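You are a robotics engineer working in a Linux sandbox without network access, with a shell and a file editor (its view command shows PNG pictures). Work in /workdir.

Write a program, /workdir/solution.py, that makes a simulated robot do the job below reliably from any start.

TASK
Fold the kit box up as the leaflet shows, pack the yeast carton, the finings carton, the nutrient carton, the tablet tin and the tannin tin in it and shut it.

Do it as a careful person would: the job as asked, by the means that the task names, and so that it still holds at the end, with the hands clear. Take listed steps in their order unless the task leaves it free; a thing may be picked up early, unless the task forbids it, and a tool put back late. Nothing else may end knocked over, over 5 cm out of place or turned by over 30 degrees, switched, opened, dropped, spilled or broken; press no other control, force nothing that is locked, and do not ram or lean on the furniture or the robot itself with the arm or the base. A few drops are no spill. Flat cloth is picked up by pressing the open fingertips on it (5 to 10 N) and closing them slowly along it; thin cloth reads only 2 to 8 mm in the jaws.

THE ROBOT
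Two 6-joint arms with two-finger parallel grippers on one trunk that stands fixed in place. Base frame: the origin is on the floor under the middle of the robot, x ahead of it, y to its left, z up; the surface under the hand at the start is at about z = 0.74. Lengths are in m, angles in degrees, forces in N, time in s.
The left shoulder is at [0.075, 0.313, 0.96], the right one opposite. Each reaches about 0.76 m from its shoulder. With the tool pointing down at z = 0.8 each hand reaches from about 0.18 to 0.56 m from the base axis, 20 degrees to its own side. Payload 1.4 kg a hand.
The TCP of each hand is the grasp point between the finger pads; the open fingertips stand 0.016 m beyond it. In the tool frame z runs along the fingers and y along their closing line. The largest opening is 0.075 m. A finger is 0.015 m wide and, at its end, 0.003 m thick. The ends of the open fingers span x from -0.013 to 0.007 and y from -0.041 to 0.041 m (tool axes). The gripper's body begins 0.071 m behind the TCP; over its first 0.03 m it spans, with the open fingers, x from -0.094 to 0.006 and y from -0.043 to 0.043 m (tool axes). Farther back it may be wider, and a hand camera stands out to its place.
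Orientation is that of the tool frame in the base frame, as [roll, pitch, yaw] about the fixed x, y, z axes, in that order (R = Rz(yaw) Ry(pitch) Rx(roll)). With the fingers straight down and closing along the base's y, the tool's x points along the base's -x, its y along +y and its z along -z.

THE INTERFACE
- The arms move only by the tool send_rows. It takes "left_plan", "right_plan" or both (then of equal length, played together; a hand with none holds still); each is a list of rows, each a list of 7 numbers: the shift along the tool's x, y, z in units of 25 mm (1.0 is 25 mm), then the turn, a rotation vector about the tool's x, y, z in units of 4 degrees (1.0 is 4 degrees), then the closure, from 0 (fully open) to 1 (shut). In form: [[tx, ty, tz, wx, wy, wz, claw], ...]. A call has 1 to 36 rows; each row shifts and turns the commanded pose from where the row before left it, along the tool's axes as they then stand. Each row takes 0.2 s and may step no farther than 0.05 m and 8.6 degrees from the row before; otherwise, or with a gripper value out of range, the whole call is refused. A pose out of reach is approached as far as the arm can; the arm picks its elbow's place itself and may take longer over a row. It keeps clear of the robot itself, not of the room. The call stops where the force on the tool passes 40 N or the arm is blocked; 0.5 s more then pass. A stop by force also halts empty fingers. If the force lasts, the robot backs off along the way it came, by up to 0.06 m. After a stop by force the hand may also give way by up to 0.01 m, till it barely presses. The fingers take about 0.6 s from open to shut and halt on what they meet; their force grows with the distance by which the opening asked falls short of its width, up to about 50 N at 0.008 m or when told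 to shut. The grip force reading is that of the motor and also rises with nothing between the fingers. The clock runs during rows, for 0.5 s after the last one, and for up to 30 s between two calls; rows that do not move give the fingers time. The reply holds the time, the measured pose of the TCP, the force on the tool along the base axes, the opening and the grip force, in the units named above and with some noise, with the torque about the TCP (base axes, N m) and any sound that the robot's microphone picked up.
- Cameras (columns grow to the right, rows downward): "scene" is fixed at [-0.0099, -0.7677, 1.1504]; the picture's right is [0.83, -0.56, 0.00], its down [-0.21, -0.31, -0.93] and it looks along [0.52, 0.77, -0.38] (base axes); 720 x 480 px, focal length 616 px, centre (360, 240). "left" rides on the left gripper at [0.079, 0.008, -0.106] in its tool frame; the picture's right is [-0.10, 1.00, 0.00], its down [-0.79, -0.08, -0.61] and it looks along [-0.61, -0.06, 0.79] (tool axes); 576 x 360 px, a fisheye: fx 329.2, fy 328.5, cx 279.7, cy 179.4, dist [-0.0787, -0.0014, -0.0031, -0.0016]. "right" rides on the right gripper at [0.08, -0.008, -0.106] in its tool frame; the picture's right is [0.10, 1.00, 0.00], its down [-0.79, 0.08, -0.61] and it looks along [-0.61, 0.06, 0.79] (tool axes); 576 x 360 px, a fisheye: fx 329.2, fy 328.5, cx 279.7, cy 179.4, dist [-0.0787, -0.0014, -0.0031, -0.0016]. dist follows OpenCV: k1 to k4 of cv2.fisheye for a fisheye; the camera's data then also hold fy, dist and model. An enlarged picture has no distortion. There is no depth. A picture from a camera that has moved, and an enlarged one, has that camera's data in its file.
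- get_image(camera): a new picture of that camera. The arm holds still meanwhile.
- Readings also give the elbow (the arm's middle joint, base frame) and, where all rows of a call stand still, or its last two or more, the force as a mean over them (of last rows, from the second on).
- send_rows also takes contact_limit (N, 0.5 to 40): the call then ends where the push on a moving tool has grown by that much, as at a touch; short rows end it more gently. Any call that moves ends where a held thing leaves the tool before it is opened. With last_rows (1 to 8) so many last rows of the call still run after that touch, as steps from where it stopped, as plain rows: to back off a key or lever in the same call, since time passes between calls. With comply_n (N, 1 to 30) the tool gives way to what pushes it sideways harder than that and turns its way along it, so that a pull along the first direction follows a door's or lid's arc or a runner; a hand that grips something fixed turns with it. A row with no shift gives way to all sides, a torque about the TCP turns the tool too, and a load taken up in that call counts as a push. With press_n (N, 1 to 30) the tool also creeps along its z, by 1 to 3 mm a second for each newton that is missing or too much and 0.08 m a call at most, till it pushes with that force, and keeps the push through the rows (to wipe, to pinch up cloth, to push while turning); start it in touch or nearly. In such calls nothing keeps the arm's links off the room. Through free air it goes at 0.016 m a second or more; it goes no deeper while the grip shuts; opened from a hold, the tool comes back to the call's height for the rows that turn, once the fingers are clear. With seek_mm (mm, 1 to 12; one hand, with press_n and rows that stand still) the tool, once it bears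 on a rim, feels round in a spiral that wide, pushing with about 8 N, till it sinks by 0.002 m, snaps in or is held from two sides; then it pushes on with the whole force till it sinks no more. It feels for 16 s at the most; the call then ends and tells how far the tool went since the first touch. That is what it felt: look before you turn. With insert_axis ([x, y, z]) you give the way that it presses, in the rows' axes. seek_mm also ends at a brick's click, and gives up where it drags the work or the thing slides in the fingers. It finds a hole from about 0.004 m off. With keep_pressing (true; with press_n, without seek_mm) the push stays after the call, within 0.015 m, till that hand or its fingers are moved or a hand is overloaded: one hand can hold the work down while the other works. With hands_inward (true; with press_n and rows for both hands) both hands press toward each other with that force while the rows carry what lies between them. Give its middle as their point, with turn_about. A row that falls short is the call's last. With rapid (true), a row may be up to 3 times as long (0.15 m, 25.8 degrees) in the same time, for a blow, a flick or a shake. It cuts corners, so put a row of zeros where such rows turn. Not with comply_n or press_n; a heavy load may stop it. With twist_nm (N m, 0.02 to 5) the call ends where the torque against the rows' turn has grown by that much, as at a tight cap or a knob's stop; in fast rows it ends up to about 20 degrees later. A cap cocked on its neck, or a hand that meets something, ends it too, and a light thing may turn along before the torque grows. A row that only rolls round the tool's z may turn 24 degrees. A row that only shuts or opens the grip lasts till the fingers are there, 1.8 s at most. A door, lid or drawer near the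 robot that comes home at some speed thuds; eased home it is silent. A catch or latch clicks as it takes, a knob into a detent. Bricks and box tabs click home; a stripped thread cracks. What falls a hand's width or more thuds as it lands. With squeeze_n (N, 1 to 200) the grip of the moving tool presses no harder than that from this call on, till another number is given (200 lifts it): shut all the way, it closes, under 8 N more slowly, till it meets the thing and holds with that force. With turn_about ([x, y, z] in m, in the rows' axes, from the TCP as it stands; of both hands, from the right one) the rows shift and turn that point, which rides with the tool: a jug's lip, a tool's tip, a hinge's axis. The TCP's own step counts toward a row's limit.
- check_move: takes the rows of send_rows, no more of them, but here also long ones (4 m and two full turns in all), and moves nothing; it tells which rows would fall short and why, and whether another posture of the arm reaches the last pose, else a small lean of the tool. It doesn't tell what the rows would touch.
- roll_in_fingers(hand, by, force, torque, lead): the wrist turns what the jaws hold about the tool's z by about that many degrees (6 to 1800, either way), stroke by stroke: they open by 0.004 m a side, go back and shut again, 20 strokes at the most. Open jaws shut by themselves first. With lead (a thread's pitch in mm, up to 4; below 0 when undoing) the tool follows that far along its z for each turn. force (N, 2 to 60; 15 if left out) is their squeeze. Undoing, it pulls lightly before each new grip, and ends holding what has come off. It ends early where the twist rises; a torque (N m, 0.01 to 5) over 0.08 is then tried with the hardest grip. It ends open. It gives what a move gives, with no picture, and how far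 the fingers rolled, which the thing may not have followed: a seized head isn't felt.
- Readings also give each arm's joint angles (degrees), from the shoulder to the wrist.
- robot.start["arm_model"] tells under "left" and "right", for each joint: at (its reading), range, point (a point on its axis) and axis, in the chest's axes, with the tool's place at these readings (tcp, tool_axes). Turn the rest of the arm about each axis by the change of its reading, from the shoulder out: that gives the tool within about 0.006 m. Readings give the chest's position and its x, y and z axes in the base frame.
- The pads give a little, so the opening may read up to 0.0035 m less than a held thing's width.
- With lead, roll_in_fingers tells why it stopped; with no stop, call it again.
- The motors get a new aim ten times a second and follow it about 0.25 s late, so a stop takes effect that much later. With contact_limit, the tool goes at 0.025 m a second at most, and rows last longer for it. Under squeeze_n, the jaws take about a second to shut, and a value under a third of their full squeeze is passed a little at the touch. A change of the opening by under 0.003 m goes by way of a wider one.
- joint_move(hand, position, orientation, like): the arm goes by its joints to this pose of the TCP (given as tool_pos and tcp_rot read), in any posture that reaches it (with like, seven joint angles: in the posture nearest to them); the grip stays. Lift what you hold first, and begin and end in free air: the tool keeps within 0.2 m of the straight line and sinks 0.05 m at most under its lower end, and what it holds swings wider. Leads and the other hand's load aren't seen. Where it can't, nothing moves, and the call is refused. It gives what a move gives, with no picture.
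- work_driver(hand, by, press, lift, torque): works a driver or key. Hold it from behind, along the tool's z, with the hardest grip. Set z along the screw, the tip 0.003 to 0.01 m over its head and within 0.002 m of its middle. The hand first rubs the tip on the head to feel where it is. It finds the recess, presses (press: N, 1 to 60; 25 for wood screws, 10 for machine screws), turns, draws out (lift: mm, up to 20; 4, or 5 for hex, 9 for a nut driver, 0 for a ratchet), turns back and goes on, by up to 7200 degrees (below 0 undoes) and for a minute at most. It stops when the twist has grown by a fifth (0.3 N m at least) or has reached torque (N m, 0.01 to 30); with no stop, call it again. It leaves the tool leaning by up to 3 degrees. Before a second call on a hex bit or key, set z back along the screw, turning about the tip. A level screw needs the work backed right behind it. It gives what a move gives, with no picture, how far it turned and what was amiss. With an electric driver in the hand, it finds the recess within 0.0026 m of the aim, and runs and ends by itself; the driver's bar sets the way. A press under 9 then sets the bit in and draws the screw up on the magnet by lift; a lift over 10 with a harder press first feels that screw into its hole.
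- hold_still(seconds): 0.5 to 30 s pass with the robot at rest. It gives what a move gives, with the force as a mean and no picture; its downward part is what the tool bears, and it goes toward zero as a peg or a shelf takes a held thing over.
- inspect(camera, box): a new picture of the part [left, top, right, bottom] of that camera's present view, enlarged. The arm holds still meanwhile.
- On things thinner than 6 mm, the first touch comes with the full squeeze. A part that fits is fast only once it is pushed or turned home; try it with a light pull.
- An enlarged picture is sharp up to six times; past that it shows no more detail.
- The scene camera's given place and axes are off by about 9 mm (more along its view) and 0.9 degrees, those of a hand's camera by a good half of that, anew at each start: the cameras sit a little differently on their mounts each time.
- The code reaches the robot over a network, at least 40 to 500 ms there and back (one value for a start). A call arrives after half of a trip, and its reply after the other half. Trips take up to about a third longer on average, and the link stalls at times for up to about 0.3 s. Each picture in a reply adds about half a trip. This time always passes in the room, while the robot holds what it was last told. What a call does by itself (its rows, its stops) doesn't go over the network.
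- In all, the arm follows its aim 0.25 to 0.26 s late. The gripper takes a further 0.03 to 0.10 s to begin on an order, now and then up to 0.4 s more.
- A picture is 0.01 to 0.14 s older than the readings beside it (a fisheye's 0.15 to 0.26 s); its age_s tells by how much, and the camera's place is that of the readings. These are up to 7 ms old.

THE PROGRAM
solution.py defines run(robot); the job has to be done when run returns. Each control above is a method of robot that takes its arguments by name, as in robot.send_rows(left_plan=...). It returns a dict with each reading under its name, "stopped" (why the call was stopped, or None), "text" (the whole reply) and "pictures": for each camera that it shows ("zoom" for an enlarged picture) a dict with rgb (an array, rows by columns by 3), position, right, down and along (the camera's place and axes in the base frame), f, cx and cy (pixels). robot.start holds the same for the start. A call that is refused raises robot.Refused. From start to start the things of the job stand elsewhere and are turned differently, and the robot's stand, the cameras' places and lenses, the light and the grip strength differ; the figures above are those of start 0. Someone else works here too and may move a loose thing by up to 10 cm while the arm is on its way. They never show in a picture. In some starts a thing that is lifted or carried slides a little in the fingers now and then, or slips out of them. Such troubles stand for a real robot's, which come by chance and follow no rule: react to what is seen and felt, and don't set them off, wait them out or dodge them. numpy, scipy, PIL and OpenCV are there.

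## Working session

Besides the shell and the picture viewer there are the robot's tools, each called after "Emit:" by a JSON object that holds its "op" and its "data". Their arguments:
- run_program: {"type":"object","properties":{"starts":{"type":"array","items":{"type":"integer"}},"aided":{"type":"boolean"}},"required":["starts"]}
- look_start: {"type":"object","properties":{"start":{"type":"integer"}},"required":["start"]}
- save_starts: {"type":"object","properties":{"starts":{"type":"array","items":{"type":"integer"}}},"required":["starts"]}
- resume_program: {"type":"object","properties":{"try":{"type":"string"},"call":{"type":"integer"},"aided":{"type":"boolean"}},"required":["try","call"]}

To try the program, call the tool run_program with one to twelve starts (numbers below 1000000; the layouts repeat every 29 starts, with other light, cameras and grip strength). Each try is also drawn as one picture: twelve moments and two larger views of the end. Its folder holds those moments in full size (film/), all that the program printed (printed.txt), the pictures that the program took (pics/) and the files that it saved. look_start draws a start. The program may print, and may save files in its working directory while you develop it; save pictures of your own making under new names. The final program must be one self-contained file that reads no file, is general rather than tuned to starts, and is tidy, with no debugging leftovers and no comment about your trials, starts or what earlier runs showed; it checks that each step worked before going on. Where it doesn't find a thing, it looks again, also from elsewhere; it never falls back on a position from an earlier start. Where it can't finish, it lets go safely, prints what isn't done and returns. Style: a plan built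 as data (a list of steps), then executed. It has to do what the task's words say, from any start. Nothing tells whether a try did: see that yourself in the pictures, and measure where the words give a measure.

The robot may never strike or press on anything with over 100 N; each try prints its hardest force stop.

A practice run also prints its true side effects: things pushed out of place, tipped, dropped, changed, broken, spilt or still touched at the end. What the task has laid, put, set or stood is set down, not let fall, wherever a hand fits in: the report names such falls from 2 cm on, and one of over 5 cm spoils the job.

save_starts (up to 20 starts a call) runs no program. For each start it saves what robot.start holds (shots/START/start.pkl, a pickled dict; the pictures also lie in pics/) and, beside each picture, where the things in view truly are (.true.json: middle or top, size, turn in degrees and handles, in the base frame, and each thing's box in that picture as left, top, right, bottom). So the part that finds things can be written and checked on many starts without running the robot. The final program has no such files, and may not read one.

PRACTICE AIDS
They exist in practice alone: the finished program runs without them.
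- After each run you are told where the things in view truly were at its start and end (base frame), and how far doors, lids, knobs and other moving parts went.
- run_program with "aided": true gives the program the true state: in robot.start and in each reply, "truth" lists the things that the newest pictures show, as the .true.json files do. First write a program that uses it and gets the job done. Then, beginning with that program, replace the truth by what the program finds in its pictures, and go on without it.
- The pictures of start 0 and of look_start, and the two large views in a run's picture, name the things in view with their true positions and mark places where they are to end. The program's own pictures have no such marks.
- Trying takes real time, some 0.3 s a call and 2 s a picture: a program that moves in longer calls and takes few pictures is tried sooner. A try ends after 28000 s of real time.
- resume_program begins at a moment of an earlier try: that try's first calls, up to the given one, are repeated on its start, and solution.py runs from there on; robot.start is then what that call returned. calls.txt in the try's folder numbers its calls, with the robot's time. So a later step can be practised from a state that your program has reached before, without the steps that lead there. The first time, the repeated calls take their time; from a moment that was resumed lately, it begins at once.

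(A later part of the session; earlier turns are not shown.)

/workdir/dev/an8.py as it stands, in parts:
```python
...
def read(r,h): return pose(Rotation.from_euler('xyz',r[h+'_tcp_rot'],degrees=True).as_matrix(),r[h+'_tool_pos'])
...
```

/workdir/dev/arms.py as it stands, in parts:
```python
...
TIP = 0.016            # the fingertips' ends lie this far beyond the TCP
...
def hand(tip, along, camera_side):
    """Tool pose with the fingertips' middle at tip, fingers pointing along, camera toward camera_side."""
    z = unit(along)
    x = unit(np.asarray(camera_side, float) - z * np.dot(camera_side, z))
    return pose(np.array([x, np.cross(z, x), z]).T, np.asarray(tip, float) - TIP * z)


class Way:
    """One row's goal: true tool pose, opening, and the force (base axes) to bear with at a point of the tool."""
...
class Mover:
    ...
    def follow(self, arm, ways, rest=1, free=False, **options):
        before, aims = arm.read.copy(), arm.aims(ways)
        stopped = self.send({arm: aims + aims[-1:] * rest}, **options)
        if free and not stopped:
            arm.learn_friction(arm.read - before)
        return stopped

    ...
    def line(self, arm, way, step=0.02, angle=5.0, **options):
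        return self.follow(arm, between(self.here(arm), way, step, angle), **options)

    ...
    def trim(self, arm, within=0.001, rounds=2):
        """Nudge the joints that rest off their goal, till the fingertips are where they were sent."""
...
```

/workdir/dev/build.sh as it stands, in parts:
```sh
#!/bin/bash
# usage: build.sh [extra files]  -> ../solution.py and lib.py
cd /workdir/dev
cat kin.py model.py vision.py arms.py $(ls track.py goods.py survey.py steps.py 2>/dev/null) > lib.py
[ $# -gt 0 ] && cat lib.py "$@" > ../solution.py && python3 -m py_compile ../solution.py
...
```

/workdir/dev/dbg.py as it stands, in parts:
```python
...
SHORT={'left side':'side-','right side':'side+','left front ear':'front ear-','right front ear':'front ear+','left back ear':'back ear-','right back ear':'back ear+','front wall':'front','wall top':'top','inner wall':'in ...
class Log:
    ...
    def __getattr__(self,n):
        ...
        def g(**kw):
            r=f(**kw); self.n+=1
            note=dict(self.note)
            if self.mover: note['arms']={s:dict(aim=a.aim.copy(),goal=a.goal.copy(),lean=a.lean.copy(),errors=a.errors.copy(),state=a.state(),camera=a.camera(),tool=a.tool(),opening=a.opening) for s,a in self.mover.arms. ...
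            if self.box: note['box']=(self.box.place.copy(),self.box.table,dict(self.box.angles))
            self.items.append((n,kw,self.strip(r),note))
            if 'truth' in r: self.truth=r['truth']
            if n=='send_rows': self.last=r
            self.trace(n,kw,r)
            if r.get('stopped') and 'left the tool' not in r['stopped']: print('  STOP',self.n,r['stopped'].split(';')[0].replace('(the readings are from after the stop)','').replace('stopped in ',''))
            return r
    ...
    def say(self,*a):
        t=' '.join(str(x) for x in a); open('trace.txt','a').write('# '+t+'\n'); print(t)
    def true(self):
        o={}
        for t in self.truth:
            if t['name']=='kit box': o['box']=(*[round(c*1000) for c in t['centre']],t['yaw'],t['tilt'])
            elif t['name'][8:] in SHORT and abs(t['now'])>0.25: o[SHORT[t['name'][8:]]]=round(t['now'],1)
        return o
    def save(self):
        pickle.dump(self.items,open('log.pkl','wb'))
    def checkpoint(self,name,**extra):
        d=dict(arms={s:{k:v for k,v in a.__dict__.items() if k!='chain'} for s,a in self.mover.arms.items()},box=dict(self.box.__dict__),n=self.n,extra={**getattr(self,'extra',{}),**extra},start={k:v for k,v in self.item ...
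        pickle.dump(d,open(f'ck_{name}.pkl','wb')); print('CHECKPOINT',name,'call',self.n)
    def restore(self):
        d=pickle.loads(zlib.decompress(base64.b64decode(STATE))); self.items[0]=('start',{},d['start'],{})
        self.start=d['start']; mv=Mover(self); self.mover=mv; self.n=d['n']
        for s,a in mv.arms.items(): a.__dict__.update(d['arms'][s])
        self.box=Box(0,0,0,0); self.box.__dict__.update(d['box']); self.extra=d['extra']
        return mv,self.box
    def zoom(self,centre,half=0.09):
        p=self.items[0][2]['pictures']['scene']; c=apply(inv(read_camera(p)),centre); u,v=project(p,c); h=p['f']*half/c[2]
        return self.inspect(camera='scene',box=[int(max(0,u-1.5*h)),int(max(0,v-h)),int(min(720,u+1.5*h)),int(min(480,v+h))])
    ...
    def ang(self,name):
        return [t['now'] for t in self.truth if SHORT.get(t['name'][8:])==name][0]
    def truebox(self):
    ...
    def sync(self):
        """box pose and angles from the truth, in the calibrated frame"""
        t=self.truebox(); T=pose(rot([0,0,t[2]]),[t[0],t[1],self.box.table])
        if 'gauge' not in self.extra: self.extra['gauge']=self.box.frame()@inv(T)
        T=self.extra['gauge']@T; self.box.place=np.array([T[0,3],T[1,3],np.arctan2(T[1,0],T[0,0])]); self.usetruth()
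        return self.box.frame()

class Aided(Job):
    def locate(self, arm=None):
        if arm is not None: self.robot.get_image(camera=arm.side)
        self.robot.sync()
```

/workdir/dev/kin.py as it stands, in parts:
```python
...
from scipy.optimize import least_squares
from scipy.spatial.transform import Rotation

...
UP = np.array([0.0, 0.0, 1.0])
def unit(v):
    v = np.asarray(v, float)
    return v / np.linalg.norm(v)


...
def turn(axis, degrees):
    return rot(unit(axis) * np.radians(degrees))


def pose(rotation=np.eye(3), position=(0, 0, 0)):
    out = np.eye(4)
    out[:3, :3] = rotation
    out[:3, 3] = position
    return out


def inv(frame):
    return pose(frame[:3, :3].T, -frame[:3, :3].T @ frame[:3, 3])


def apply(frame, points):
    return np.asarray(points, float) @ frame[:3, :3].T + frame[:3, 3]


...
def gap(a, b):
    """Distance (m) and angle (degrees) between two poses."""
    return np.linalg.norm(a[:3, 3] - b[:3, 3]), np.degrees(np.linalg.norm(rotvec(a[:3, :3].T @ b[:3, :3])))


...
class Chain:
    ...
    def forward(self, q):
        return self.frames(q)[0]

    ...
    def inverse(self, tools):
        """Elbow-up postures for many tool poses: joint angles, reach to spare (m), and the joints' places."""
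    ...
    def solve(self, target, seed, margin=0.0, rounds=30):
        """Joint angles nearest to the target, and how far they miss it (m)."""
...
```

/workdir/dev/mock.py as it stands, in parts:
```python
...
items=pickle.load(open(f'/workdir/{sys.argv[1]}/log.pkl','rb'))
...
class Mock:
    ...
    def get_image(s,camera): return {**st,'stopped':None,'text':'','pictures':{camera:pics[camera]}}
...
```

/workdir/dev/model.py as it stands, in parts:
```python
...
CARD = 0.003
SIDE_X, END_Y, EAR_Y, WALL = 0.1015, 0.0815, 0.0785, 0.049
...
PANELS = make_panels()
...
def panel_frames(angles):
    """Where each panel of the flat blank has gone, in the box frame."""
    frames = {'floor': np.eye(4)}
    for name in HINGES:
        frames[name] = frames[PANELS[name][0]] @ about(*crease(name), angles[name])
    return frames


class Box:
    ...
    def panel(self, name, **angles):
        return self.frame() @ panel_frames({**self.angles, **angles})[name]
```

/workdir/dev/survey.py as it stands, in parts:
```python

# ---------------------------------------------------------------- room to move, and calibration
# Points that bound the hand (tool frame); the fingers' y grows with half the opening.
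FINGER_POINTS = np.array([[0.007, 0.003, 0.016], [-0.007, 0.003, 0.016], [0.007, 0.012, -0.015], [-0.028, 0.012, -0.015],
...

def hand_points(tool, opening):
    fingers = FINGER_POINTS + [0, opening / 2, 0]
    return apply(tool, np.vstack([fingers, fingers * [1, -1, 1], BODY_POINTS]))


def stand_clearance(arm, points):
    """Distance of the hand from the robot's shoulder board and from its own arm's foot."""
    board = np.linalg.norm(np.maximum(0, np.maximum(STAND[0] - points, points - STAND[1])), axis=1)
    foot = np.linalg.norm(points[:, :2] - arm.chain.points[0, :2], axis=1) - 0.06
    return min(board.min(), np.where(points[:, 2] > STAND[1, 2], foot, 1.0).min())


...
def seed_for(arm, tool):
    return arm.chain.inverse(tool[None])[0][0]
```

```bash
cd /workdir/dev; cat > room.py <<'E'


# ---------------------------------------------------------------- room to move
def make_hand():
    """Points on the hand (tool frame), and the way each goes as the jaws open."""
    finger = []
    for z, back, thick in ((0.016, -0.007, 0.003), (0.0, -0.018, 0.008), (-0.015, -0.028, 0.012), (-0.03, -0.04, 0.016),
                           (-0.045, -0.06, 0.02), (-0.052, -0.094, 0.02), (-0.065, -0.094, 0.023)):
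        finger += [(x, y, z) for x in np.linspace(back, 0.007, 2 + int(-back / 0.03)) for y in (0.0, thick)]
    finger = np.array(finger)
    body = list(itertools.product(np.linspace(-0.094, 0.006, 5), (-0.043, 0, 0.043), (-0.071, -0.101)))
    body += itertools.product((0.025, 0.05, 0.075, 0.098), (-0.02, 0.02), (-0.09, -0.125))
    body += [(-0.044 + 0.034 * np.cos(a), 0.034 * np.sin(a), z) for a in np.arange(6) * np.pi / 3 for z in (-0.13, -0.165)]
    return (np.vstack([finger, finger * [1, -1, 1], body]),
            np.outer([0.5] * len(finger) + [-0.5] * len(finger) + [0.0] * len(body), [0, 1, 0]))


HAND, HAND_OPENS = make_hand()
LINKS = np.array([[1 - s, s, 0, 0] for s in (0.5, 0.75)] + [[0, 1 - s, s, 0] for s in np.linspace(0, 1, 6)]
                 + [[0, 0, 0.5, 0.5], [0, 0, 0, 1]])
GIRTH = np.r_[np.zeros(len(HAND)), np.full(len(LINKS), 0.038)]


def hand_points(tool, opening):
    return apply(tool, HAND + HAND_OPENS * opening)


class Slab:
    """A block that the arms keep clear of."""

    def __init__(self, frame, low, high):
        self.frame, self.low, self.high = frame, np.array(low, float), np.array(high, float)

    def distance(self, points):
        local = apply(inv(self.frame), points)
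        outside = np.maximum(self.low - local, local - self.high)
        return np.linalg.norm(np.maximum(outside, 0), axis=-1) + np.minimum(outside.max(-1), 0)


def panel_slabs(box, skip=()):
    """The panels that stand up from the table."""
    slabs = []
    for name, frame in panel_frames(box.angles).items():
        outline = np.array(PANELS[name][3])
        if name not in skip and apply(frame, np.c_[outline, np.zeros(len(outline))])[:, 2].max() > 0.008:
            slabs.append(Slab(box.frame() @ frame, [*outline.min(0), -0.002], [*outline.max(0), CARD + 0.002]))
    return slabs


class Room:
    """What is in the arms' way."""

    def __init__(self):
        self.fixed = [Slab(np.eye(4), [-0.3, -0.455, 0.825], [0.155, 0.455, 0.882])]      # the robot's shoulder board
        self.things = {}

    @staticmethod
    def postures(arm, ways):
        """For each way: how far the joints keep from their ends (radians), and points on the arm."""
        tools = np.array([way.tool for way in ways])
        q, spare, joints = arm.chain.inverse(tools)
        q = q - arm.errors[:6]
        free = np.minimum(np.minimum(q - arm.chain.low, arm.chain.high - q).min(1) - 0.03, 8 * (spare - 0.008))
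        local = HAND + HAND_OPENS * np.array([way.opening for way in ways])[:, None, None]
        return free, np.concatenate([local @ tools[:, :3, :3].transpose(0, 2, 1) + tools[:, None, :3, 3], LINKS @ joints], 1)

    @staticmethod
    def apart(points, others):
        """Least distance between two arms."""
        tree = [cKDTree(others[:, part].reshape(-1, 3)) for part in (GIRTH == 0, GIRTH > 0)]
        return min((tree[0].query(points)[0] - GIRTH).min(), (tree[1].query(points)[0] - GIRTH - GIRTH.max()).min())

    def ease(self, arm, ways, slabs=(), other=None):
        """Above 0 where the arm can follow the ways with room to spare; 0.1 stands for about 6 degrees or 1 cm."""
        free, points = self.postures(arm, ways)
        least = min(free.min(), 0.3)
        if least < -0.3:
            return least
        hands = points[:, GIRTH == 0]
        foot = np.linalg.norm(hands[..., :2] - arm.chain.points[0, :2], axis=-1) - 0.075
        rooms = [np.where(hands[..., 2] > self.fixed[0].high[2], foot, 1.0).min(), self.fixed[0].distance(hands).min() - 0.015]
        rooms += [(slab.distance(points) - GIRTH).min() - 0.012 for slab in self.fixed[1:] + list(self.things.values())]
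        rooms += [(slab.distance(points) - GIRTH).min() - 0.004 for slab in slabs]
        if other is not None:
            rooms.append(self.apart(points, other) - 0.025)
        return min(least, 10 * min(rooms))
E
python3 - <<'E'
import re
s=open('kin.py').read().replace("from scipy.spatial.transform","from scipy.spatial import cKDTree\nfrom scipy.spatial.transform"); open('kin.py','w').write(s)
s=open('survey.py').read()
a=s.index("# Points that bound"); b=s.index("SIGHT =")
s=s[:a]+s[b:]
s=s.replace("room to move, and calibration","calibration")
a=s.index("def hand_points"); b=s.index("def stand_clearance"); s=s[:a]+s[b:]
open('survey.py','w').write(s)
s=open('build.sh').read().replace("arms.py $(","arms.py room.py $("); open('build.sh','w').write(s)
E
cat > steps.py <<'E'


# ---------------------------------------------------------------- ways of the hands at the box
def lifted(way, height):
    return Way(pose(position=height * UP) @ way.tool, way.opening)


class Crease:
    """A crease in cross-section: the inner fingertip pins the parent panel, the outer one works the flap.

    pin is that fingertip's distance from the crease, tilt the hand's lean toward the parent.
    """

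    def __init__(self, box, name, along, camera_side):
        self.frame, self.pin, self.level = box.frame(), 0.01, 0.0
        self.out = np.array([*PANELS[name][2], 0.0])
        across = np.abs(self.out[[1, 0, 2]])
        self.point = np.array([*PANELS[name][1], 0.0]) * np.abs(self.out) + along * across
        self.camera_side = camera_side * across

    def way(self, tilt, span, press=0.0, share=1.0, lift=0.0, pull=0.0, ask=None):
        """The hand with its jaws span apart; share of the press lies on the inner fingertip."""
        t = np.radians(tilt)
        closing, pointing = np.cos(t) * self.out + np.sin(t) * UP, np.sin(t) * self.out - np.cos(t) * UP
        tool = hand(self.point - self.pin * self.out + (CARD + self.level + lift) * UP + (span / 2 + 0.003) * closing,
                    pointing, self.camera_side)
        bearing = -np.sign(tool[:3, 1] @ closing) * (span / 2 + 0.002) * (2 * share - 1)
        return Way(self.frame @ tool, span if ask is None else ask,
                   self.frame[:3, :3] @ (-press * UP - pull * self.out), [0, bearing, TIP])

    def measure(self, arm):
        """Pin, height and tilt that the hand has now."""
        tool = inv(self.frame) @ arm.tool()
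        closing = tool[:3, 1] * np.sign(tool[:3, 1] @ self.out)
        corner = apply(tool, [0, 0, TIP]) - (arm.opening / 2 + 0.003) * closing
        return (self.point - corner) @ self.out, corner[2] - CARD, np.degrees(np.arcsin(closing[2]))


def hold_options(box, points, away):
    """Shut fingertips on a point of the flat card, the hand leaning about the way given (box frame)."""
    frame, options = box.frame(), []
    for point, lean, swing, side in itertools.product(points, (30, 45), (0, -35, 35), (1, -1)):
        back = turn(UP, swing) @ [*away, 0.0]
        pointing = -np.sin(np.radians(lean)) * back - np.cos(np.radians(lean)) * UP
        way = Way(frame @ hand([*point, CARD + 0.002], pointing, side * np.cross(back, UP)), 0.0)
        options.append([lifted(way, 0.07), way])
    return options


def ear_ways(box, name, yaw):
    """Shut fingertips that come down outside a standing ear and sweep it in."""
    side = PANELS[name][0]
    outward, onward = np.array([*PANELS[side][2], 0.0]), np.array([*PANELS[name][2], 0.0])
    tool = hand(np.zeros(3), -UP, turn(UP, yaw) @ [1, 0, 0])
    section = apply(tool, [(x, y, -0.008) for x in (-0.023, 0.007) for y in (-0.01, 0.01)])[:, :2]

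    def way(fold, off=0.0, push=0.0, lift=0.0):
        frame = panel_frames({**box.angles, side: min(box.angles[side] + 5, 86), name: fold})[name]
        edge = apply(frame, outward * 0.147 + onward * (EAR_Y + 0.033))
        normal = unit(frame[:3, 2] * [1, 1, 0])
        tip = edge - normal * ((section @ normal[:2]).max() + off) + (lift - 0.024) * UP
        return Way(box.frame() @ pose(position=tip) @ tool, 0.0, box.frame()[:3, :3] @ normal * push)
    start = box.angles[name]
    return ([way(start, 0.014, lift=0.055), way(start, 0.014)]
            + [way(fold, 0.0, 2.5) for fold in np.arange(start + 5, 143, 10.0)] + [way(142, 0.0, 2.5)] * 2
            + [way(fold, lift=lift) for fold, lift in ((128, 0.003), (112, 0.008), (96, 0.018), (85, 0.035), (80, 0.055))])


class Front:
    """The front wall in cross-section: u runs outward from its crease, z up from the table."""

    def __init__(self, box, along, camera_side):
        self.frame, self.along, self.camera_side = box.frame(), along, camera_side

    def way(self, tip, lean, opening, push=(0, 0), ask=None):
        """The hand, leaning outward, with the middle of its fingertips at tip (u, z)."""
        t = np.radians(lean)
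        tool = hand([self.along, -END_Y - tip[0], tip[1]], [0, np.sin(t), -np.cos(t)], [self.camera_side, 0, 0])
        return Way(self.frame @ tool, opening if ask is None else ask, self.frame[:3, :3] @ [0, -push[0], push[1]])

    def raising(self, lean):
        """Shut fingertips go under the inner wall's lifted edge and carry the front wall up."""
        ways = [self.way((0.118, z), lean, 0.0) for z in (0.06, 0.012)]
        ways += [self.way((u, 0.003), lean, 0.0, (-1, -1)) for u in (0.112, 0.102, 0.092)]
        for angle, radius in zip(np.radians([5, 10, 16, 23, 30, 38, 46, 54, 62, 70, 78, 86, 92]),
                                 [0.087, 0.083, 0.08, 0.078] + [0.077] * 9):
            ways.append(self.way(radius * np.array([np.cos(angle), np.sin(angle)]), lean, 0.0,
                                 4.5 * np.array([-np.sin(angle + 0.2), np.cos(angle + 0.2)])))
        return ways

    def rolling(self, lean):
        """The leading fingertip rolls the inner wall over while the trailing one keeps the front wall upright."""
        ways = []
        for roll in np.arange(25, 156, 10.0):
            r = np.radians(roll)
            outer = np.array([np.cos(r), np.sin(r)])
            lead = np.array([-0.0065 * min(1, roll / 90), 0.0505]) + 0.034 * np.array([-np.sin(r), np.cos(r)]) + 0.003 * outer
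            tilt = min(lean, np.interp(roll, [45, 90, 130], [50, 25, 0]))
            across = np.array([np.cos(np.radians(tilt)), -np.sin(np.radians(tilt))])
            span = (0.003 - lead[0]) / across[0]
            ways.append(self.way(lead + across * span / 2, tilt, max(span - 0.003, 0.0),
                                 (-7, np.interp(roll, [25, 90, 150], [-3, -9, -6]))))
        return ways


FLAPS = {'side+': (0.0485, (0.0, -0.025, 0.025)), 'side-': (0.0485, (0.0, -0.025, 0.025)),
         'wing+': (0.04, (0.222, 0.205)), 'wing-': (0.04, (0.222, 0.205)),
         'flap': (0.04, (0.0, -0.03, 0.03)), 'inner': (0.0478, (0.0,))}


# ---------------------------------------------------------------- the work
class Job:
    def __init__(self, robot, mover, box):
        self.robot, self.mover, self.box, self.room = robot, mover, box, Room()
        self.left, self.right = mover.arms['left'], mover.arms['right']

    def other(self, arm):
        return self.right if arm is self.left else self.left

    def cloud(self, arm):
        return self.room.postures(arm, [Way(arm.tool(), arm.opening)])[1]

    def ease(self, arm, ways, touch=(), other=None):
        return self.room.ease(arm, ways, panel_slabs(self.box, touch), other)

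    def travel(self, arm, way):
        """Up, over and down to a way in free air, by the lowest route that is clear."""
        mover, here, other = self.mover, self.mover.here(arm), self.cloud(self.other(arm))
        routes = []
        for clear in (0.06, 0.085, 0.12, 0.16, 0.2, 0.24):
            ends = [lifted(w, max(0.0, self.box.table + clear - hand_points(w.tool, w.opening)[:, 2].min())) for w in (here, way)]
            first, last = (arm.solve(w.tool, seed_for(arm, w.tool))[0] for w in ends)
            route = [Way(arm.chain.forward(first + (last - first) * s), way.opening) for s in np.linspace(0.04, 0.96, 16)]
            routes.append((min(self.ease(arm, route, other=other), 0.1) - 0.3 * clear, first, last))
            if routes[-1][0] > 0.04:
                break
        _, first, last = max(routes, key=lambda route: route[0])
        if gap(here.tool, arm.chain.forward(first))[0] > 0.003:
            mover.line(arm, Way(arm.chain.forward(first), here.opening), free=True)
        mover.swing(arm, last, way.opening)
        if gap(way.tool, arm.chain.forward(last))[0] > 0.002:
            mover.line(arm, way, 0.012, free=True)

    def park(self, arm):
        """Draw the arm up and aside."""
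        sign = 1 if arm.side == 'left' else -1
        self.travel(arm, Way(hand([0.27, sign * 0.46, self.box.table + 0.2], -UP, [-1, 0, 0]), arm.asked))

    def choose_crease(self, arm, name):
        """The easiest way to take this crease, and the greatest lean that the arm can give it."""
        options = [Crease(self.box, name, along, side) for along in FLAPS[name][1] for side in (1, -1)]
        for lean in (49, 45, 40, 35, 30):
            eases = [self.ease(arm, [c.way(0, 0.06, lift=0.05), c.way(-4, 0.06), c.way(lean / 2, 0.045), c.way(lean, 0.045),
                                     c.way(lean, 0.003)], (name,), self.cloud(self.other(arm))) for c in options]
            if max(eases) > 0.0:
                break
        return options[int(np.argmax(eases))], lean

    def squeeze(self, arm, way, force):
        """Close the jaws; card that yields ends the call early, so go on till they rest."""
        for _ in range(3):
            if not self.mover.follow(arm, [way], rest=6, squeeze_n=force):
                return

    def stroke(self, arm, name, crease, lean):
        """Grip a flap between its edge and its crease, and lean the hand toward the parent panel."""
        mover, length, rest = self.mover, FLAPS[name][0], self.box.angles[name]
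        reach = length * np.cos(np.radians(rest))
        crease.frame, crease.level, crease.pin = self.box.frame(), 0.0, 0.010
        wide = reach + crease.pin + 0.008 + min(rest, 30) / 10000
        mover.line(arm, crease.way(-2.8, wide, lift=0.007), 0.006, free=True)
        mover.trim(arm)
        mover.follow(arm, [crease.way(-2.8, wide, lift=0.003), crease.way(-2.8, wide, lift=0.001)]
                     + [crease.way(-2.8, wide, force, 0.45) for force in (3, 3, 6, 10)])
        crease.pin, crease.level, tilt = crease.measure(arm)
        crease.level += (arm.force[2] - 10) / 2500
        mover.follow(arm, [crease.way(tilt, wide, 14, 0.4)])
        flat = rest < 12
        press = 20 if flat else 14
        crease.pin, ask = 0.003, length - 0.007 if flat else 0.0
        self.squeeze(arm, crease.way(tilt, reach, 14, 0.5 if flat else 0.8, pull=2 * flat, ask=ask), 20)
        if flat:
            mover.follow(arm, [crease.way(tilt, reach, press, 0.8, pull=2, ask=ask)])
            ask = length - 0.012
            self.squeeze(arm, crease.way(tilt, reach - 0.003, press, 0.85, pull=2, ask=ask), 28)
        crease.pin, span = crease.measure(arm)[0], arm.opening
        if span > 0.012:
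            mover.follow(arm, [crease.way(tilt + t, span, press - t * (press - 10) / 50, 1, pull=2 * flat, ask=ask)
                               for t in np.linspace(2, lean + 3, 10)])
            if not flat:
                self.squeeze(arm, crease.way(tilt + lean + 3, arm.opening, 10, ask=0.0), 30)
        if arm.opening < 0.012:
            tilts = np.linspace(0 if span < 0.012 else lean, lean, 11 if span < 0.012 else 1)
            crease.frame, crease.pin, crease.level = self.box.frame(), 0.0, crease.level
            crease.pin = crease.measure(arm)[0]
            mover.follow(arm, [crease.way(t, 0.003, 7, ask=0.0) for t in tilts], rest=3)
            mover.follow(arm, [crease.way(t, 0.003, 4, ask=0.0) for t in np.linspace(lean, -5, 9)]
                         + [crease.way(-5, 0.003, 2, ask=0.03)] * 3)
            mover.line(arm, crease.way(-5, 0.003, lift=0.06, ask=0.03), 0.015, free=True)
        else:
            span, wide = arm.opening, length + 0.012
            mover.follow(arm, [crease.way(lean, span + (wide - span) * s, 6) for s in (0.3, 0.65, 1, 1)]
                         + [crease.way(t, wide, 6) for t in np.linspace(lean, 0, 8)])
            mover.line(arm, crease.way(0, wide, lift=0.06), 0.015, free=True)

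    def fold_flap(self, arm, name, least=66):
        crease, lean = self.choose_crease(arm, name)
        self.travel(arm, crease.way(0, FLAPS[name][0] + 0.016, lift=0.05))
        for _ in range(7):
            self.locate(arm)
            if self.box.angles[name] > least:
                return True
            self.stroke(arm, name, crease, lean)
        return False

    def choose_pair(self, holder, holds, worker, works, touch):
        """The hold and the working ways that go best together."""
        holds = sorted(((self.ease(holder, ways), k) for k, ways in enumerate(holds)), reverse=True)[:6], holds
        works = sorted(((self.ease(worker, ways, touch), k) for k, ways in enumerate(works)), reverse=True)[:5], works
        pairs = []
        for (held, h), (worked, w) in itertools.product(holds[0], works[0]):
            apart = self.room.apart(self.room.postures(holder, holds[1][h][-1:])[1], self.room.postures(worker, works[1][w][::2])[1])
            pairs.append((min(held, worked, 10 * (apart - 0.025)) + 0.01 * (held + worked), h, w))
        return max(pairs)

    def hold_down(self, arm, way, force):
        """Press the shut fingertips on the flat card."""
        def at(lift, press=0.0):
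            return Way(lifted(way, lift).tool, 0.0, [0, 0, -press])
        self.travel(arm, at(0.012))
        self.mover.follow(arm, [at(0.006), at(0.002), at(0, 3), at(0, 3), at(0, force / 2), at(0, force)], rest=2)
        if abs(arm.force[2] - force) > 3:
            self.mover.follow(arm, [at(0, 2 * force - arm.force[2])], rest=2)

    def let_up(self, arm):
        here = self.mover.here(arm)
        self.mover.follow(arm, [lifted(here, lift) for lift in (0.002, 0.01, 0.03, 0.05)])

    def turn_ears(self, holder, worker, names):
        """One hand holds the blank down at its end, the other sweeps the ears in."""
        end = -1 if (np.cos(self.box.place[2]) < 0) == (holder is self.left) else 1
        holds = hold_options(self.box, [(0, -0.165 if end < 0 else 0.2)], (0, end))
        hold = max(holds, key=lambda ways: min(0.15, self.ease(holder, ways)))
        self.hold_down(holder, hold[-1], 14)
        for name in names:
            for _ in range(3):
                self.robot.sync()
                if self.box.angles[name] > 66:
                    break
                inward = np.degrees(np.arctan2(-PANELS[name][2][1], -0.4 * PANELS[PANELS[name][0]][2][0]))
                options = [(swing, ear_ways(self.box, name, inward + swing)) for swing in range(-180, 180, 20)]
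                eases = [min(0.12, self.ease(worker, ways, (name, PANELS[name][0]), self.cloud(holder))) - abs(swing) / 2500
                         for swing, ways in options]
                swing, ways = options[int(np.argmax(eases))]
                self.robot.say(name, swing, round(max(eases), 2))
                self.travel(worker, ways[0])
                self.mover.line(worker, ways[1], 0.012, free=True)
                self.mover.follow(worker, ways[2:-5])
                self.mover.follow(worker, ways[-5:])
                self.locate(worker)
        self.let_up(holder)

    def roll_front(self, holder, worker):
        mover = self.mover
        fronts = [(Front(self.box, 0.0, side), lean) for side in (1, -1) for lean in (45, 35)]
        holds = hold_options(self.box, [(0, 0.0), (0, 0.015)], (0, 1))
        touch = ('front', 'top', 'inner', 'front ear+', 'front ear-')
        score, h, w = self.choose_pair(holder, holds, worker, [f.raising(lean) + f.rolling(lean) for f, lean in fronts], touch)
        front, lean = fronts[w]
        self.robot.say('front', score, h, w)
        self.hold_down(holder, holds[h][-1], 20)
        front.frame = self.robot.sync()
        ways = front.raising(lean)
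        self.travel(worker, ways[0])
        mover.line(worker, ways[1], 0.012, free=True)
        mover.trim(worker)
        for part in (ways[2:5], ways[5:8], ways[8:12], ways[12:15], ways[15:]):
            mover.follow(worker, part)
        self.robot.zoom(apply(self.box.frame(), [0, -0.08, 0.04]), 0.1)
        ways = front.rolling(lean)
        for k in range(0, len(ways), 2):
            mover.follow(worker, ways[k:k + 2], squeeze_n=30)
            if k in (4, 8, 12): self.robot.zoom(apply(self.box.frame(), [0, -0.08, 0.04]), 0.1)
        self.squeeze(worker, front.way((-0.003, 0.022), 0, 0.009, (-7, -3), ask=0.0), 30)
        self.robot.get_image(camera=worker.side); self.robot.get_image(camera=holder.side)
        mover.follow(worker, [front.way((-0.003, 0.022), 0, 0.03)], rest=4)
        mover.line(worker, front.way((-0.003, 0.09), 0, 0.03), free=True)
        self.let_up(holder)
E
python3 - <<'E'
s=open('dbg.py').read()
s=s.replace("""            if 'truth' in r: self.truth=r['truth']""","""            if 'truth' in r: self.truth=list({t['name']:t for t in self.truth+r['truth']}.values())""")
s=s.replace("""self.extra=d['extra']
""","""self.extra=d['extra']; box=self.box
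        self.truth=list({t['name']:t for t in d['start'].get('truth',[])+d.get('truth',[])+self.truth}.values())
""").replace("n=self.n,extra=","n=self.n,truth=self.truth,extra=")
s=s.replace("""if SHORT.get(t['name'][8:])==name][0]""","""if SHORT.get(t['name'][8:])==name][0] if any(SHORT.get(t['name'][8:])==name for t in self.truth) else 0.0""")
open('dbg.py','w').write(s)
E
cat > exp22.py <<'E'
def run(robot):
    robot=Log(robot); mv,box=robot.restore(); job=Aided(robot,mv,box)
    for name in ('side-','side+'):
        ok=job.fold_flap(job.right,name); robot.say(name, ok, robot.true())
    robot.checkpoint('sides')
    if min(box.angles['side-'],box.angles['side+'])>60 or robot.r.__class__.__name__=='Mock':
        job.turn_ears(job.left,job.right,('front ear+','front ear-','back ear-','back ear+')); job.park(job.left); robot.say(robot.true())
        robot.checkpoint('ears')
        robot.say(job.fold_flap(job.right,'inner',20), robot.true())
        robot.checkpoint('inner')
        job.roll_front(job.right,job.left); robot.say(robot.true())
        job.park(job.left)
        robot.checkpoint('front')
    robot.save()
E
./build.sh dbg.py state.py exp22.py; time python3 mock.py runs/027_start12 60 | tail -22|cut -c1-100
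```

```text
side+ False {'box': (392, -80, 741, 173.0, 0)}
CHECKPOINT sides call 233
front ear+ -20 -0.08
front ear+ -20 -0.08
front ear+ -20 -0.08
front ear- -160 -0.4
front ear- -160 -0.4
front ear- -160 -0.4
back ear- 0 0.12
back ear- 0 0.12
back ear- 0 0.12
back ear+ -160 -0.23
back ear+ -160 -0.23
back ear+ -160 -0.23
{'box': (392, -80, 741, 173.0, 0)}
CHECKPOINT ears call 317
False {'box': (392, -80, 741, 173.0, 0)}
CHECKPOINT inner call 403
front 0.29707054189963544 20 1
{'box': (392, -80, 741, 173.0, 0)}
CHECKPOINT front call 435
mock calls 336
real	0m9.850s
user	0m9.820s
sys	0m0.090s
```

Emit:
{"op": "resume_program", "data": {"try": "027_start12", "call": 60, "aided": true}}

```text
start 12: the program ran to its end; ended at 663 s after 247 calls; force stops 0; side effects: none; picture: runs/033_start12/film.png
truly, at the start (base frame, m): kit box middle [0.392, -0.08, 0.741], turned 173.0 degrees; yeast carton middle [0.502, 0.306, 0.754], turned -12.0 degrees; kit box inside top [0.392, -0.082, 0.743], turned 173.0 degrees; finings carton middle [0.528, 0.227, 0.755], turned -12.0 degrees; nutrient carton middle [0.472, 0.165, 0.755], turned -12.0 degrees; tablet tin middle [0.594, 0.287, 0.755], turned -12.0 degrees; tannin tin middle [0.564, 0.146, 0.755], turned -12.0 degrees; kit box right side middle [0.267, -0.064, 0.741], turned to 0.0 degrees (shut 90.0, open 0.0); kit box right front ear middle [0.281, 0.042, 0.741], turned to -0.0 degrees (shut 90.0, open 0.0); kit box right back ear middle [0.254, -0.169, 0.741], turned to 0.0 degrees (shut 90.0, open 0.0); kit box front wall middle [0.406, 0.025, 0.741], turned to -0.0 degrees (shut 90.0, open 0.0); kit box wall top middle [0.409, 0.053, 0.741], turned to -0.0 degrees (shut 90.0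, open 0.0); kit box inner wall middle [0.413, 0.08, 0.741], turned to -0.0 degrees (shut 90.0, open 0.0); kit box back wall middle [0.379, -0.186, 0.741], turned to -0.0 degrees (shut 90.0, open 0.0); kit box right lid wing middle [0.251, -0.274, 0.741], turned to 0.0 degrees (shut 90.0, open 0.0); kit box left side middle [0.518, -0.096, 0.741], turned to 0.0 degrees (shut 90.0, open 0.0)
truly, at the end (base frame, m): kit box middle [0.413, -0.076, 0.742], turned 170.0 degrees; yeast carton middle [0.509, 0.331, 0.754], turned -11.0 degrees; kit box inside top [0.413, -0.078, 0.743], turned 170.0 degrees; finings carton middle [0.537, 0.253, 0.755], turned -11.0 degrees; nutrient carton middle [0.483, 0.19, 0.755], turned -11.0 degrees; tablet tin middle [0.602, 0.313, 0.755], turned -11.0 degrees; tannin tin middle [0.574, 0.172, 0.755], turned -11.0 degrees; kit box left back ear middle [0.486, -0.174, 0.776], turned to 79.0 degrees (shut 90.0, open 0.0); kit box back wall middle [0.394, -0.181, 0.742], turned to 0.1 degrees (shut 90.0, open 0.0); kit box left side middle [0.524, -0.097, 0.763], turned to 61.8 degrees (shut 90.0, open 0.0); kit box right back ear middle [0.31, -0.145, 0.775], turned to 72.8 degrees (shut 90.0, open 0.0); kit box right side middle [0.302, -0.056, 0.763], turned to 63.0 degrees (shut 90.0, open 0.0); kit box right front ear middle [0.343, 0.02, 0.777], turned to 83.0 degrees (shut 90.0, open 0.0); kit box front wall middle [0.432, 0.028, 0.742], turned to 0.2 degrees (shut 90.0, open 0.0); kit box wall top middle [0.437, 0.056, 0.742], turned to -1.4 degrees (shut 90.0, open 0.0); kit box left front ear middle [0.544, 0.009, 0.763], turned to 0.4 degrees (shut 90.0, open 0.0)
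truly, parts that move: kit box right side turns from 90 (shut) to 0 (open) degrees: 0 at the start, 0 to 122.6 on the way, 63 at the end; kit box right front ear turns from 90 (shut) to 0 (open) degrees: -0 at the start, -0 to 158.4 on the way, 83 at the end; kit box right back ear turns from 90 (shut) to 0 (open) degrees: 0 at the start, 0 to 141.1 on the way, 72.8 at the end; kit box front wall turns from 90 (shut) to 0 (open) degrees: -0 at the start, -0.6 to 0.6 on the way, 0.2 at the end; kit box wall top turns from 90 (shut) to 0 (open) degrees: -0 at the start, -1.6 to 0.2 on the way, -1.4 at the end; kit box inner wall turns from 90 (shut) to 0 (open) degrees: -0 at the start, -0 to 3.8 on the way, 3.8 at the end; kit box back wall turns from 90 (shut) to 0 (open) degrees: -0 at the start, -0.2 to 0.2 on the way, 0.1 at the end; kit box right lid wing turns from 90 (shut) to 0 (open) degrees: 0 at the start, 0 to 0.1 on the way, 0.1 at the end
side- True {'box': (436, -80, 742, 174.0, 0), 'side-': 72.1, 'back ear-': -1.4}
side+ True {'box': (425, -81, 742, 175.0, 0), 'side+': 69.9, 'front ear+': 0.3, 'back ear+': 1.0, 'side-': 70.4, 'back ear-': -1.4}
CHECKPOINT sides call 146
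front ear+ 40 0.08
front ear+ -160 0.06
front ear- -160 -0.48
front ear- -160 -0.47
front ear- -160 -0.4
back ear- 0 0.12
back ear+ 40 0.1
{'box': (415, -83, 742, 172.0, 0), 'side+': 63.0, 'front ear+': 82.9, 'back ear+': 73.8, 'side-': 61.8, 'wing-': 0.4, 'back ear-': 79.8, 'front ear-': 0.5}
CHECKPOINT ears call 191
False {'box': (413, -76, 742, 170.0, 0), 'side+': 63.0, 'front ear+': 83.1, 'back ear+': 72.9, 'front': -0.5, 'top': -1.5, 'inner': 3.8, 'side-': 61.8, 'wing-': 0.4, 'back ear-': 79.1, 'front ear-': 0.4}
CHECKPOINT inner call 278
front 0.05786113258144302 14 1
{'box': (413, -76, 742, 170.0, 0), 'side+': 63.0, 'front ear+': 83.0, 'back ear+': 72.8, 'top': -1.4, 'inner': 3.8, 'side-': 61.8, 'wing-': 0.4, 'back ear-': 79.0, 'front ear-': 0.4}
CHECKPOINT front call 307
```

```bash
cd /workdir; grep -v -e trim -e locate runs/033_start12/trace.txt | cut -c1-140 | awk '{n=$1+0; if (n<=146 && $2!="travel") print}' | sed 's/ stroke//'
```

```text
64 R(-129,24,13) m(-2,-1,5) z(2,-0) F(4,2,1) o66.0 g0
66 R(-125,26,-2) m(3,1,-4) z(3,0) F(-1,-2,16) o65.7 g0
67 R(-125,26,-3) m(1,1,-3) z(4,0) F(4,2,14) o65.7 g0
68 squeeze R(-123,24,-3) m(0,-1,-3) z(4,-0) F(-1,1,13) o47.6 g6 box=394,-80,741,173,0
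69 R(-125,23,-4) m(-1,-3,-5) z(4,-1) F(1,2,19) o45.3 g24
70 squeeze R(-128,23,-4) m(-4,-2,-5) z(3,-1) F(-5,-1,17) o39.7 g12 box=392,-80,741,173,0 side-=2
71 R(-119,25,15) m(10,1,-5) z(-47,1) F(2,1,13) o36.8 g0 box=383,-82,742,174,0 side-=0
72 R(-139,25,2) m(-13,-4,-0) z(-2,-1) F(3,2,6) o60.4 g0 box=405,-77,741,173,0 side-=3
73 R(-130,31,55) m(-3,1,-7) z(0,-0) F(0,-0,-1) o60.5 g0
75 R(-132,25,8) m(-4,-1,-0) z(2,-0) F(-0,-0,0) o66.6 g0
78 R(-124,28,-2) m(4,3,-3) z(4,0) F(3,1,11) o66.1 g0
79 R(-125,27,-3) m(-0,2,-1) z(4,1) F(4,2,15) o66.0 g0
80 squeeze R(-126,26,-3) m(-2,-0,-2) z(4,-0) F(-2,1,14) o45.5 g16 side-=5
81 R(-126,27,-5) m(-2,0,-4) z(4,-0) F(-5,-2,21) o45.5 g17
82 squeeze R(-128,27,-4) m(-5,0,-3) z(3,-1) F(-3,1,15) o39.6 g13 side-=7
83 R(-117,31,20) m(8,3,2) z(-47,3) F(4,2,18) o39.6 g13 box=400,-76,741,174,0 side-=57
84 R(-132,26,2) m(-15,-9,2) z(-4,-1) F(3,2,5) o60.7 g0 box=427,-70,741,173,0 side-=21
85 R(-119,33,58) m(-0,-2,-2) z(-0,-0) F(3,2,-1) o60.8 g0
87 R(-119,30,0) m(9,4,-8) z(2,-0) F(2,1,2) o65.9 g0 box=423,-70,741,173,0
90 R(-128,24,-2) m(-1,-2,-2) z(1,-2) F(1,-0,12) o66.0 g0
91 R(-128,24,-2) m(-1,-1,-1) z(1,-1) F(-2,0,16) o65.7 g0
92 squeeze R(-131,25,-2) m(-2,-1,-1) z(-0,-0) F(-0,-0,17) o44.8 g16 box=421,-69,741,173,0 side-=23
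93 R(-116,30,19) m(11,16,1) z(-28,31) F(5,4,13) o32.0 g11 box=436,-66,741,178,0 side-=73 fe-=-4
94 squeeze R(-94,28,5) m(4,6,-6) z(-36,24) F(2,3,13) o2.3 g30 box=467,-42,741,168,0 side-=131 fe-=-1
95 R(-94,31,6) m(7,5,6) z(-34,24) F(4,-1,13) o2.3 g30 box=478,-48,741,171,0
96 R(-102,23,13) m(-10,-4,14) z(-1,-3) F(1,1,0) o30.4 g1 box=456,-78,742,175,0 side-=77
97 R(-104,29,50) m(8,6,-7) z(2,-2) F(1,-0,-1) o30.4 g0 box=436,-80,742,174,0 side-=72
# side- True {'box': (436, -80, 742, 174.0, 0), 'side-': 72.1, 'back ear-': -1.4}
102 R(128,27,6) m(1,2,-2) z(-3,1) F(-0,0,1) o66.5 g0
105 R(131,28,3) m(3,3,1) z(-2,1) F(-2,-0,15) o66.0 g0
106 R(131,28,2) m(-0,3,-2) z(-2,0) F(-4,-1,10) o66.2 g0
107 squeeze R(129,29,3) m(4,3,-2) z(-1,1) F(4,2,11) o42.9 g8
108 R(129,28,2) m(5,2,-3) z(-1,1) F(4,1,18) o42.6 g7
109 squeeze R(130,28,2) m(7,3,-2) z(-0,1) F(4,1,17) o40.4 g14 side+=2
110 R(121,26,15) m(-9,-1,-6) z(39,1) F(5,2,9) o35.9 g0 box=440,-78,741,174,0 side+=0
111 R(141,29,5) m(4,0,-1) z(1,-0) F(-1,-1,3) o60.8 g0 box=432,-76,741,174,0
112 R(135,23,71) m(-2,-6,5) z(-0,-1) F(1,-1,-1) o60.8 g0
114 R(128,26,8) m(0,1,-0) z(-3,0) F(-1,-0,2) o66.9 g0
115 R(129,25,3) m(1,0,2) z(-3,0) F(-2,0,16) o66.5 g0
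116 R(129,25,2) m(0,0,-3) z(-2,0) F(-2,-1,10) o66.5 g0
117 squeeze R(128,25,3) m(3,-0,-3) z(-2,1) F(4,1,11) o42.6 g7
118 R(129,24,2) m(4,-1,-3) z(-1,1) F(4,1,16) o42.2 g6
119 squeeze R(130,25,2) m(6,-0,-3) z(-1,1) F(5,0,17) o40.4 g16
120 R(120,24,20) m(-4,-1,-2) z(39,1) F(6,2,11) o39.5 g12 side+=41
121 R(135,22,5) m(2,-1,-2) z(1,-0) F(-1,-1,4) o60.5 g0 box=424,-75,741,175,0 side+=15
122 R(132,21,70) m(-0,-1,3) z(-0,0) F(-0,-0,-2) o60.5 g0
124 R(129,27,8) m(2,1,-0) z(-3,0) F(0,1,1) o66.3 g0
127 R(128,21,3) m(1,-4,2) z(-3,-0) F(-0,-3,17) o66.2 g0
128 R(129,22,3) m(0,-3,-3) z(-3,-0) F(-1,-3,8) o66.2 g0
129 squeeze R(127,21,2) m(4,-3,-4) z(-2,-0) F(2,0,12) o45.5 g17 box=422,-75,741,175,0
130 R(118,21,21) m(-3,-4,-3) z(39,0) F(3,1,11) o36.2 g14 side+=62
131 squeeze R(115,21,28) m(-2,-4,7) z(40,-0) F(1,-0,14) o24.1 g28 side+=72
132 R(134,21,5) m(0,-3,-3) z(0,-0) F(-2,-2,4) o61.1 g0 side+=32
133 R(132,23,66) m(-1,-1,-2) z(-0,-0) F(-0,0,-1) o61.1 g0
135 R(125,22,8) m(-0,-3,0) z(-3,-0) F(-1,0,1) o62.1 g0
138 R(128,26,3) m(2,1,2) z(-3,0) F(-1,-1,15) o61.6 g0
139 R(129,26,2) m(0,1,-2) z(-3,0) F(-3,-2,9) o61.6 g0
140 squeeze R(122,25,3) m(2,0,-3) z(-2,0) F(2,1,13) o39.1 g14 box=419,-76,741,175,0 side+=33
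141 R(101,25,5) m(-14,-1,-16) z(36,1) F(2,2,6) o2.8 g30 box=417,-75,741,175,0 side+=121
142 squeeze R(100,24,4) m(-8,-2,-5) z(37,0) F(6,2,10) o2.6 g29 box=423,-73,741,176,0 side+=123
143 R(101,26,5) m(-8,-3,-4) z(37,1) F(5,1,7) o2.6 g29 box=432,-73,741,175,0 side-=70
144 R(108,25,3) m(7,5,-3) z(-4,1) F(-0,-1,1) o30.3 g0 box=423,-81,741,175,0 side+=70
145 R(104,22,64) m(1,2,-2) z(-5,0) F(-1,0,-2) o30.4 g0 box=425,-81,742,175,0
# side+ True {'box': (425, -81, 742, 175.0, 0), 'side+': 69.9, 'front ear+': 0.3, 'back ear+': 1.0, 'side-': 70.4, 'back ear-': -1.4}
# front ear+ 40 0.08
# front ear+ -160 0.06
# front ear- -160 -0.48
# front ear- -160 -0.47
# front ear- -160 -0.4
# back ear- 0 0.12
# back ear+ 40 0.1
# {'box': (415, -83, 742, 172.0, 0), 'side+': 63.0, 'front ear+': 82.9, 'back ear+': 73.8, 'side-': 61.8, 'wing-': 0.4, 'back ear-': 79.8, '
# False {'box': (413, -76, 742, 170.0, 0), 'side+': 63.0, 'front ear+': 83.1, 'back ear+': 72.9, 'front': -0.5, 'top': -1.5, 'inner': 3.8, '
# front 0.05786113258144302 14 1
# {'box': (413, -76, 742, 170.0, 0), 'side+': 63.0, 'front ear+': 83.0, 'back ear+': 72.8, 'top': -1.4, 'inner': 3.8, 'side-': 61.8, 'wing-'
```

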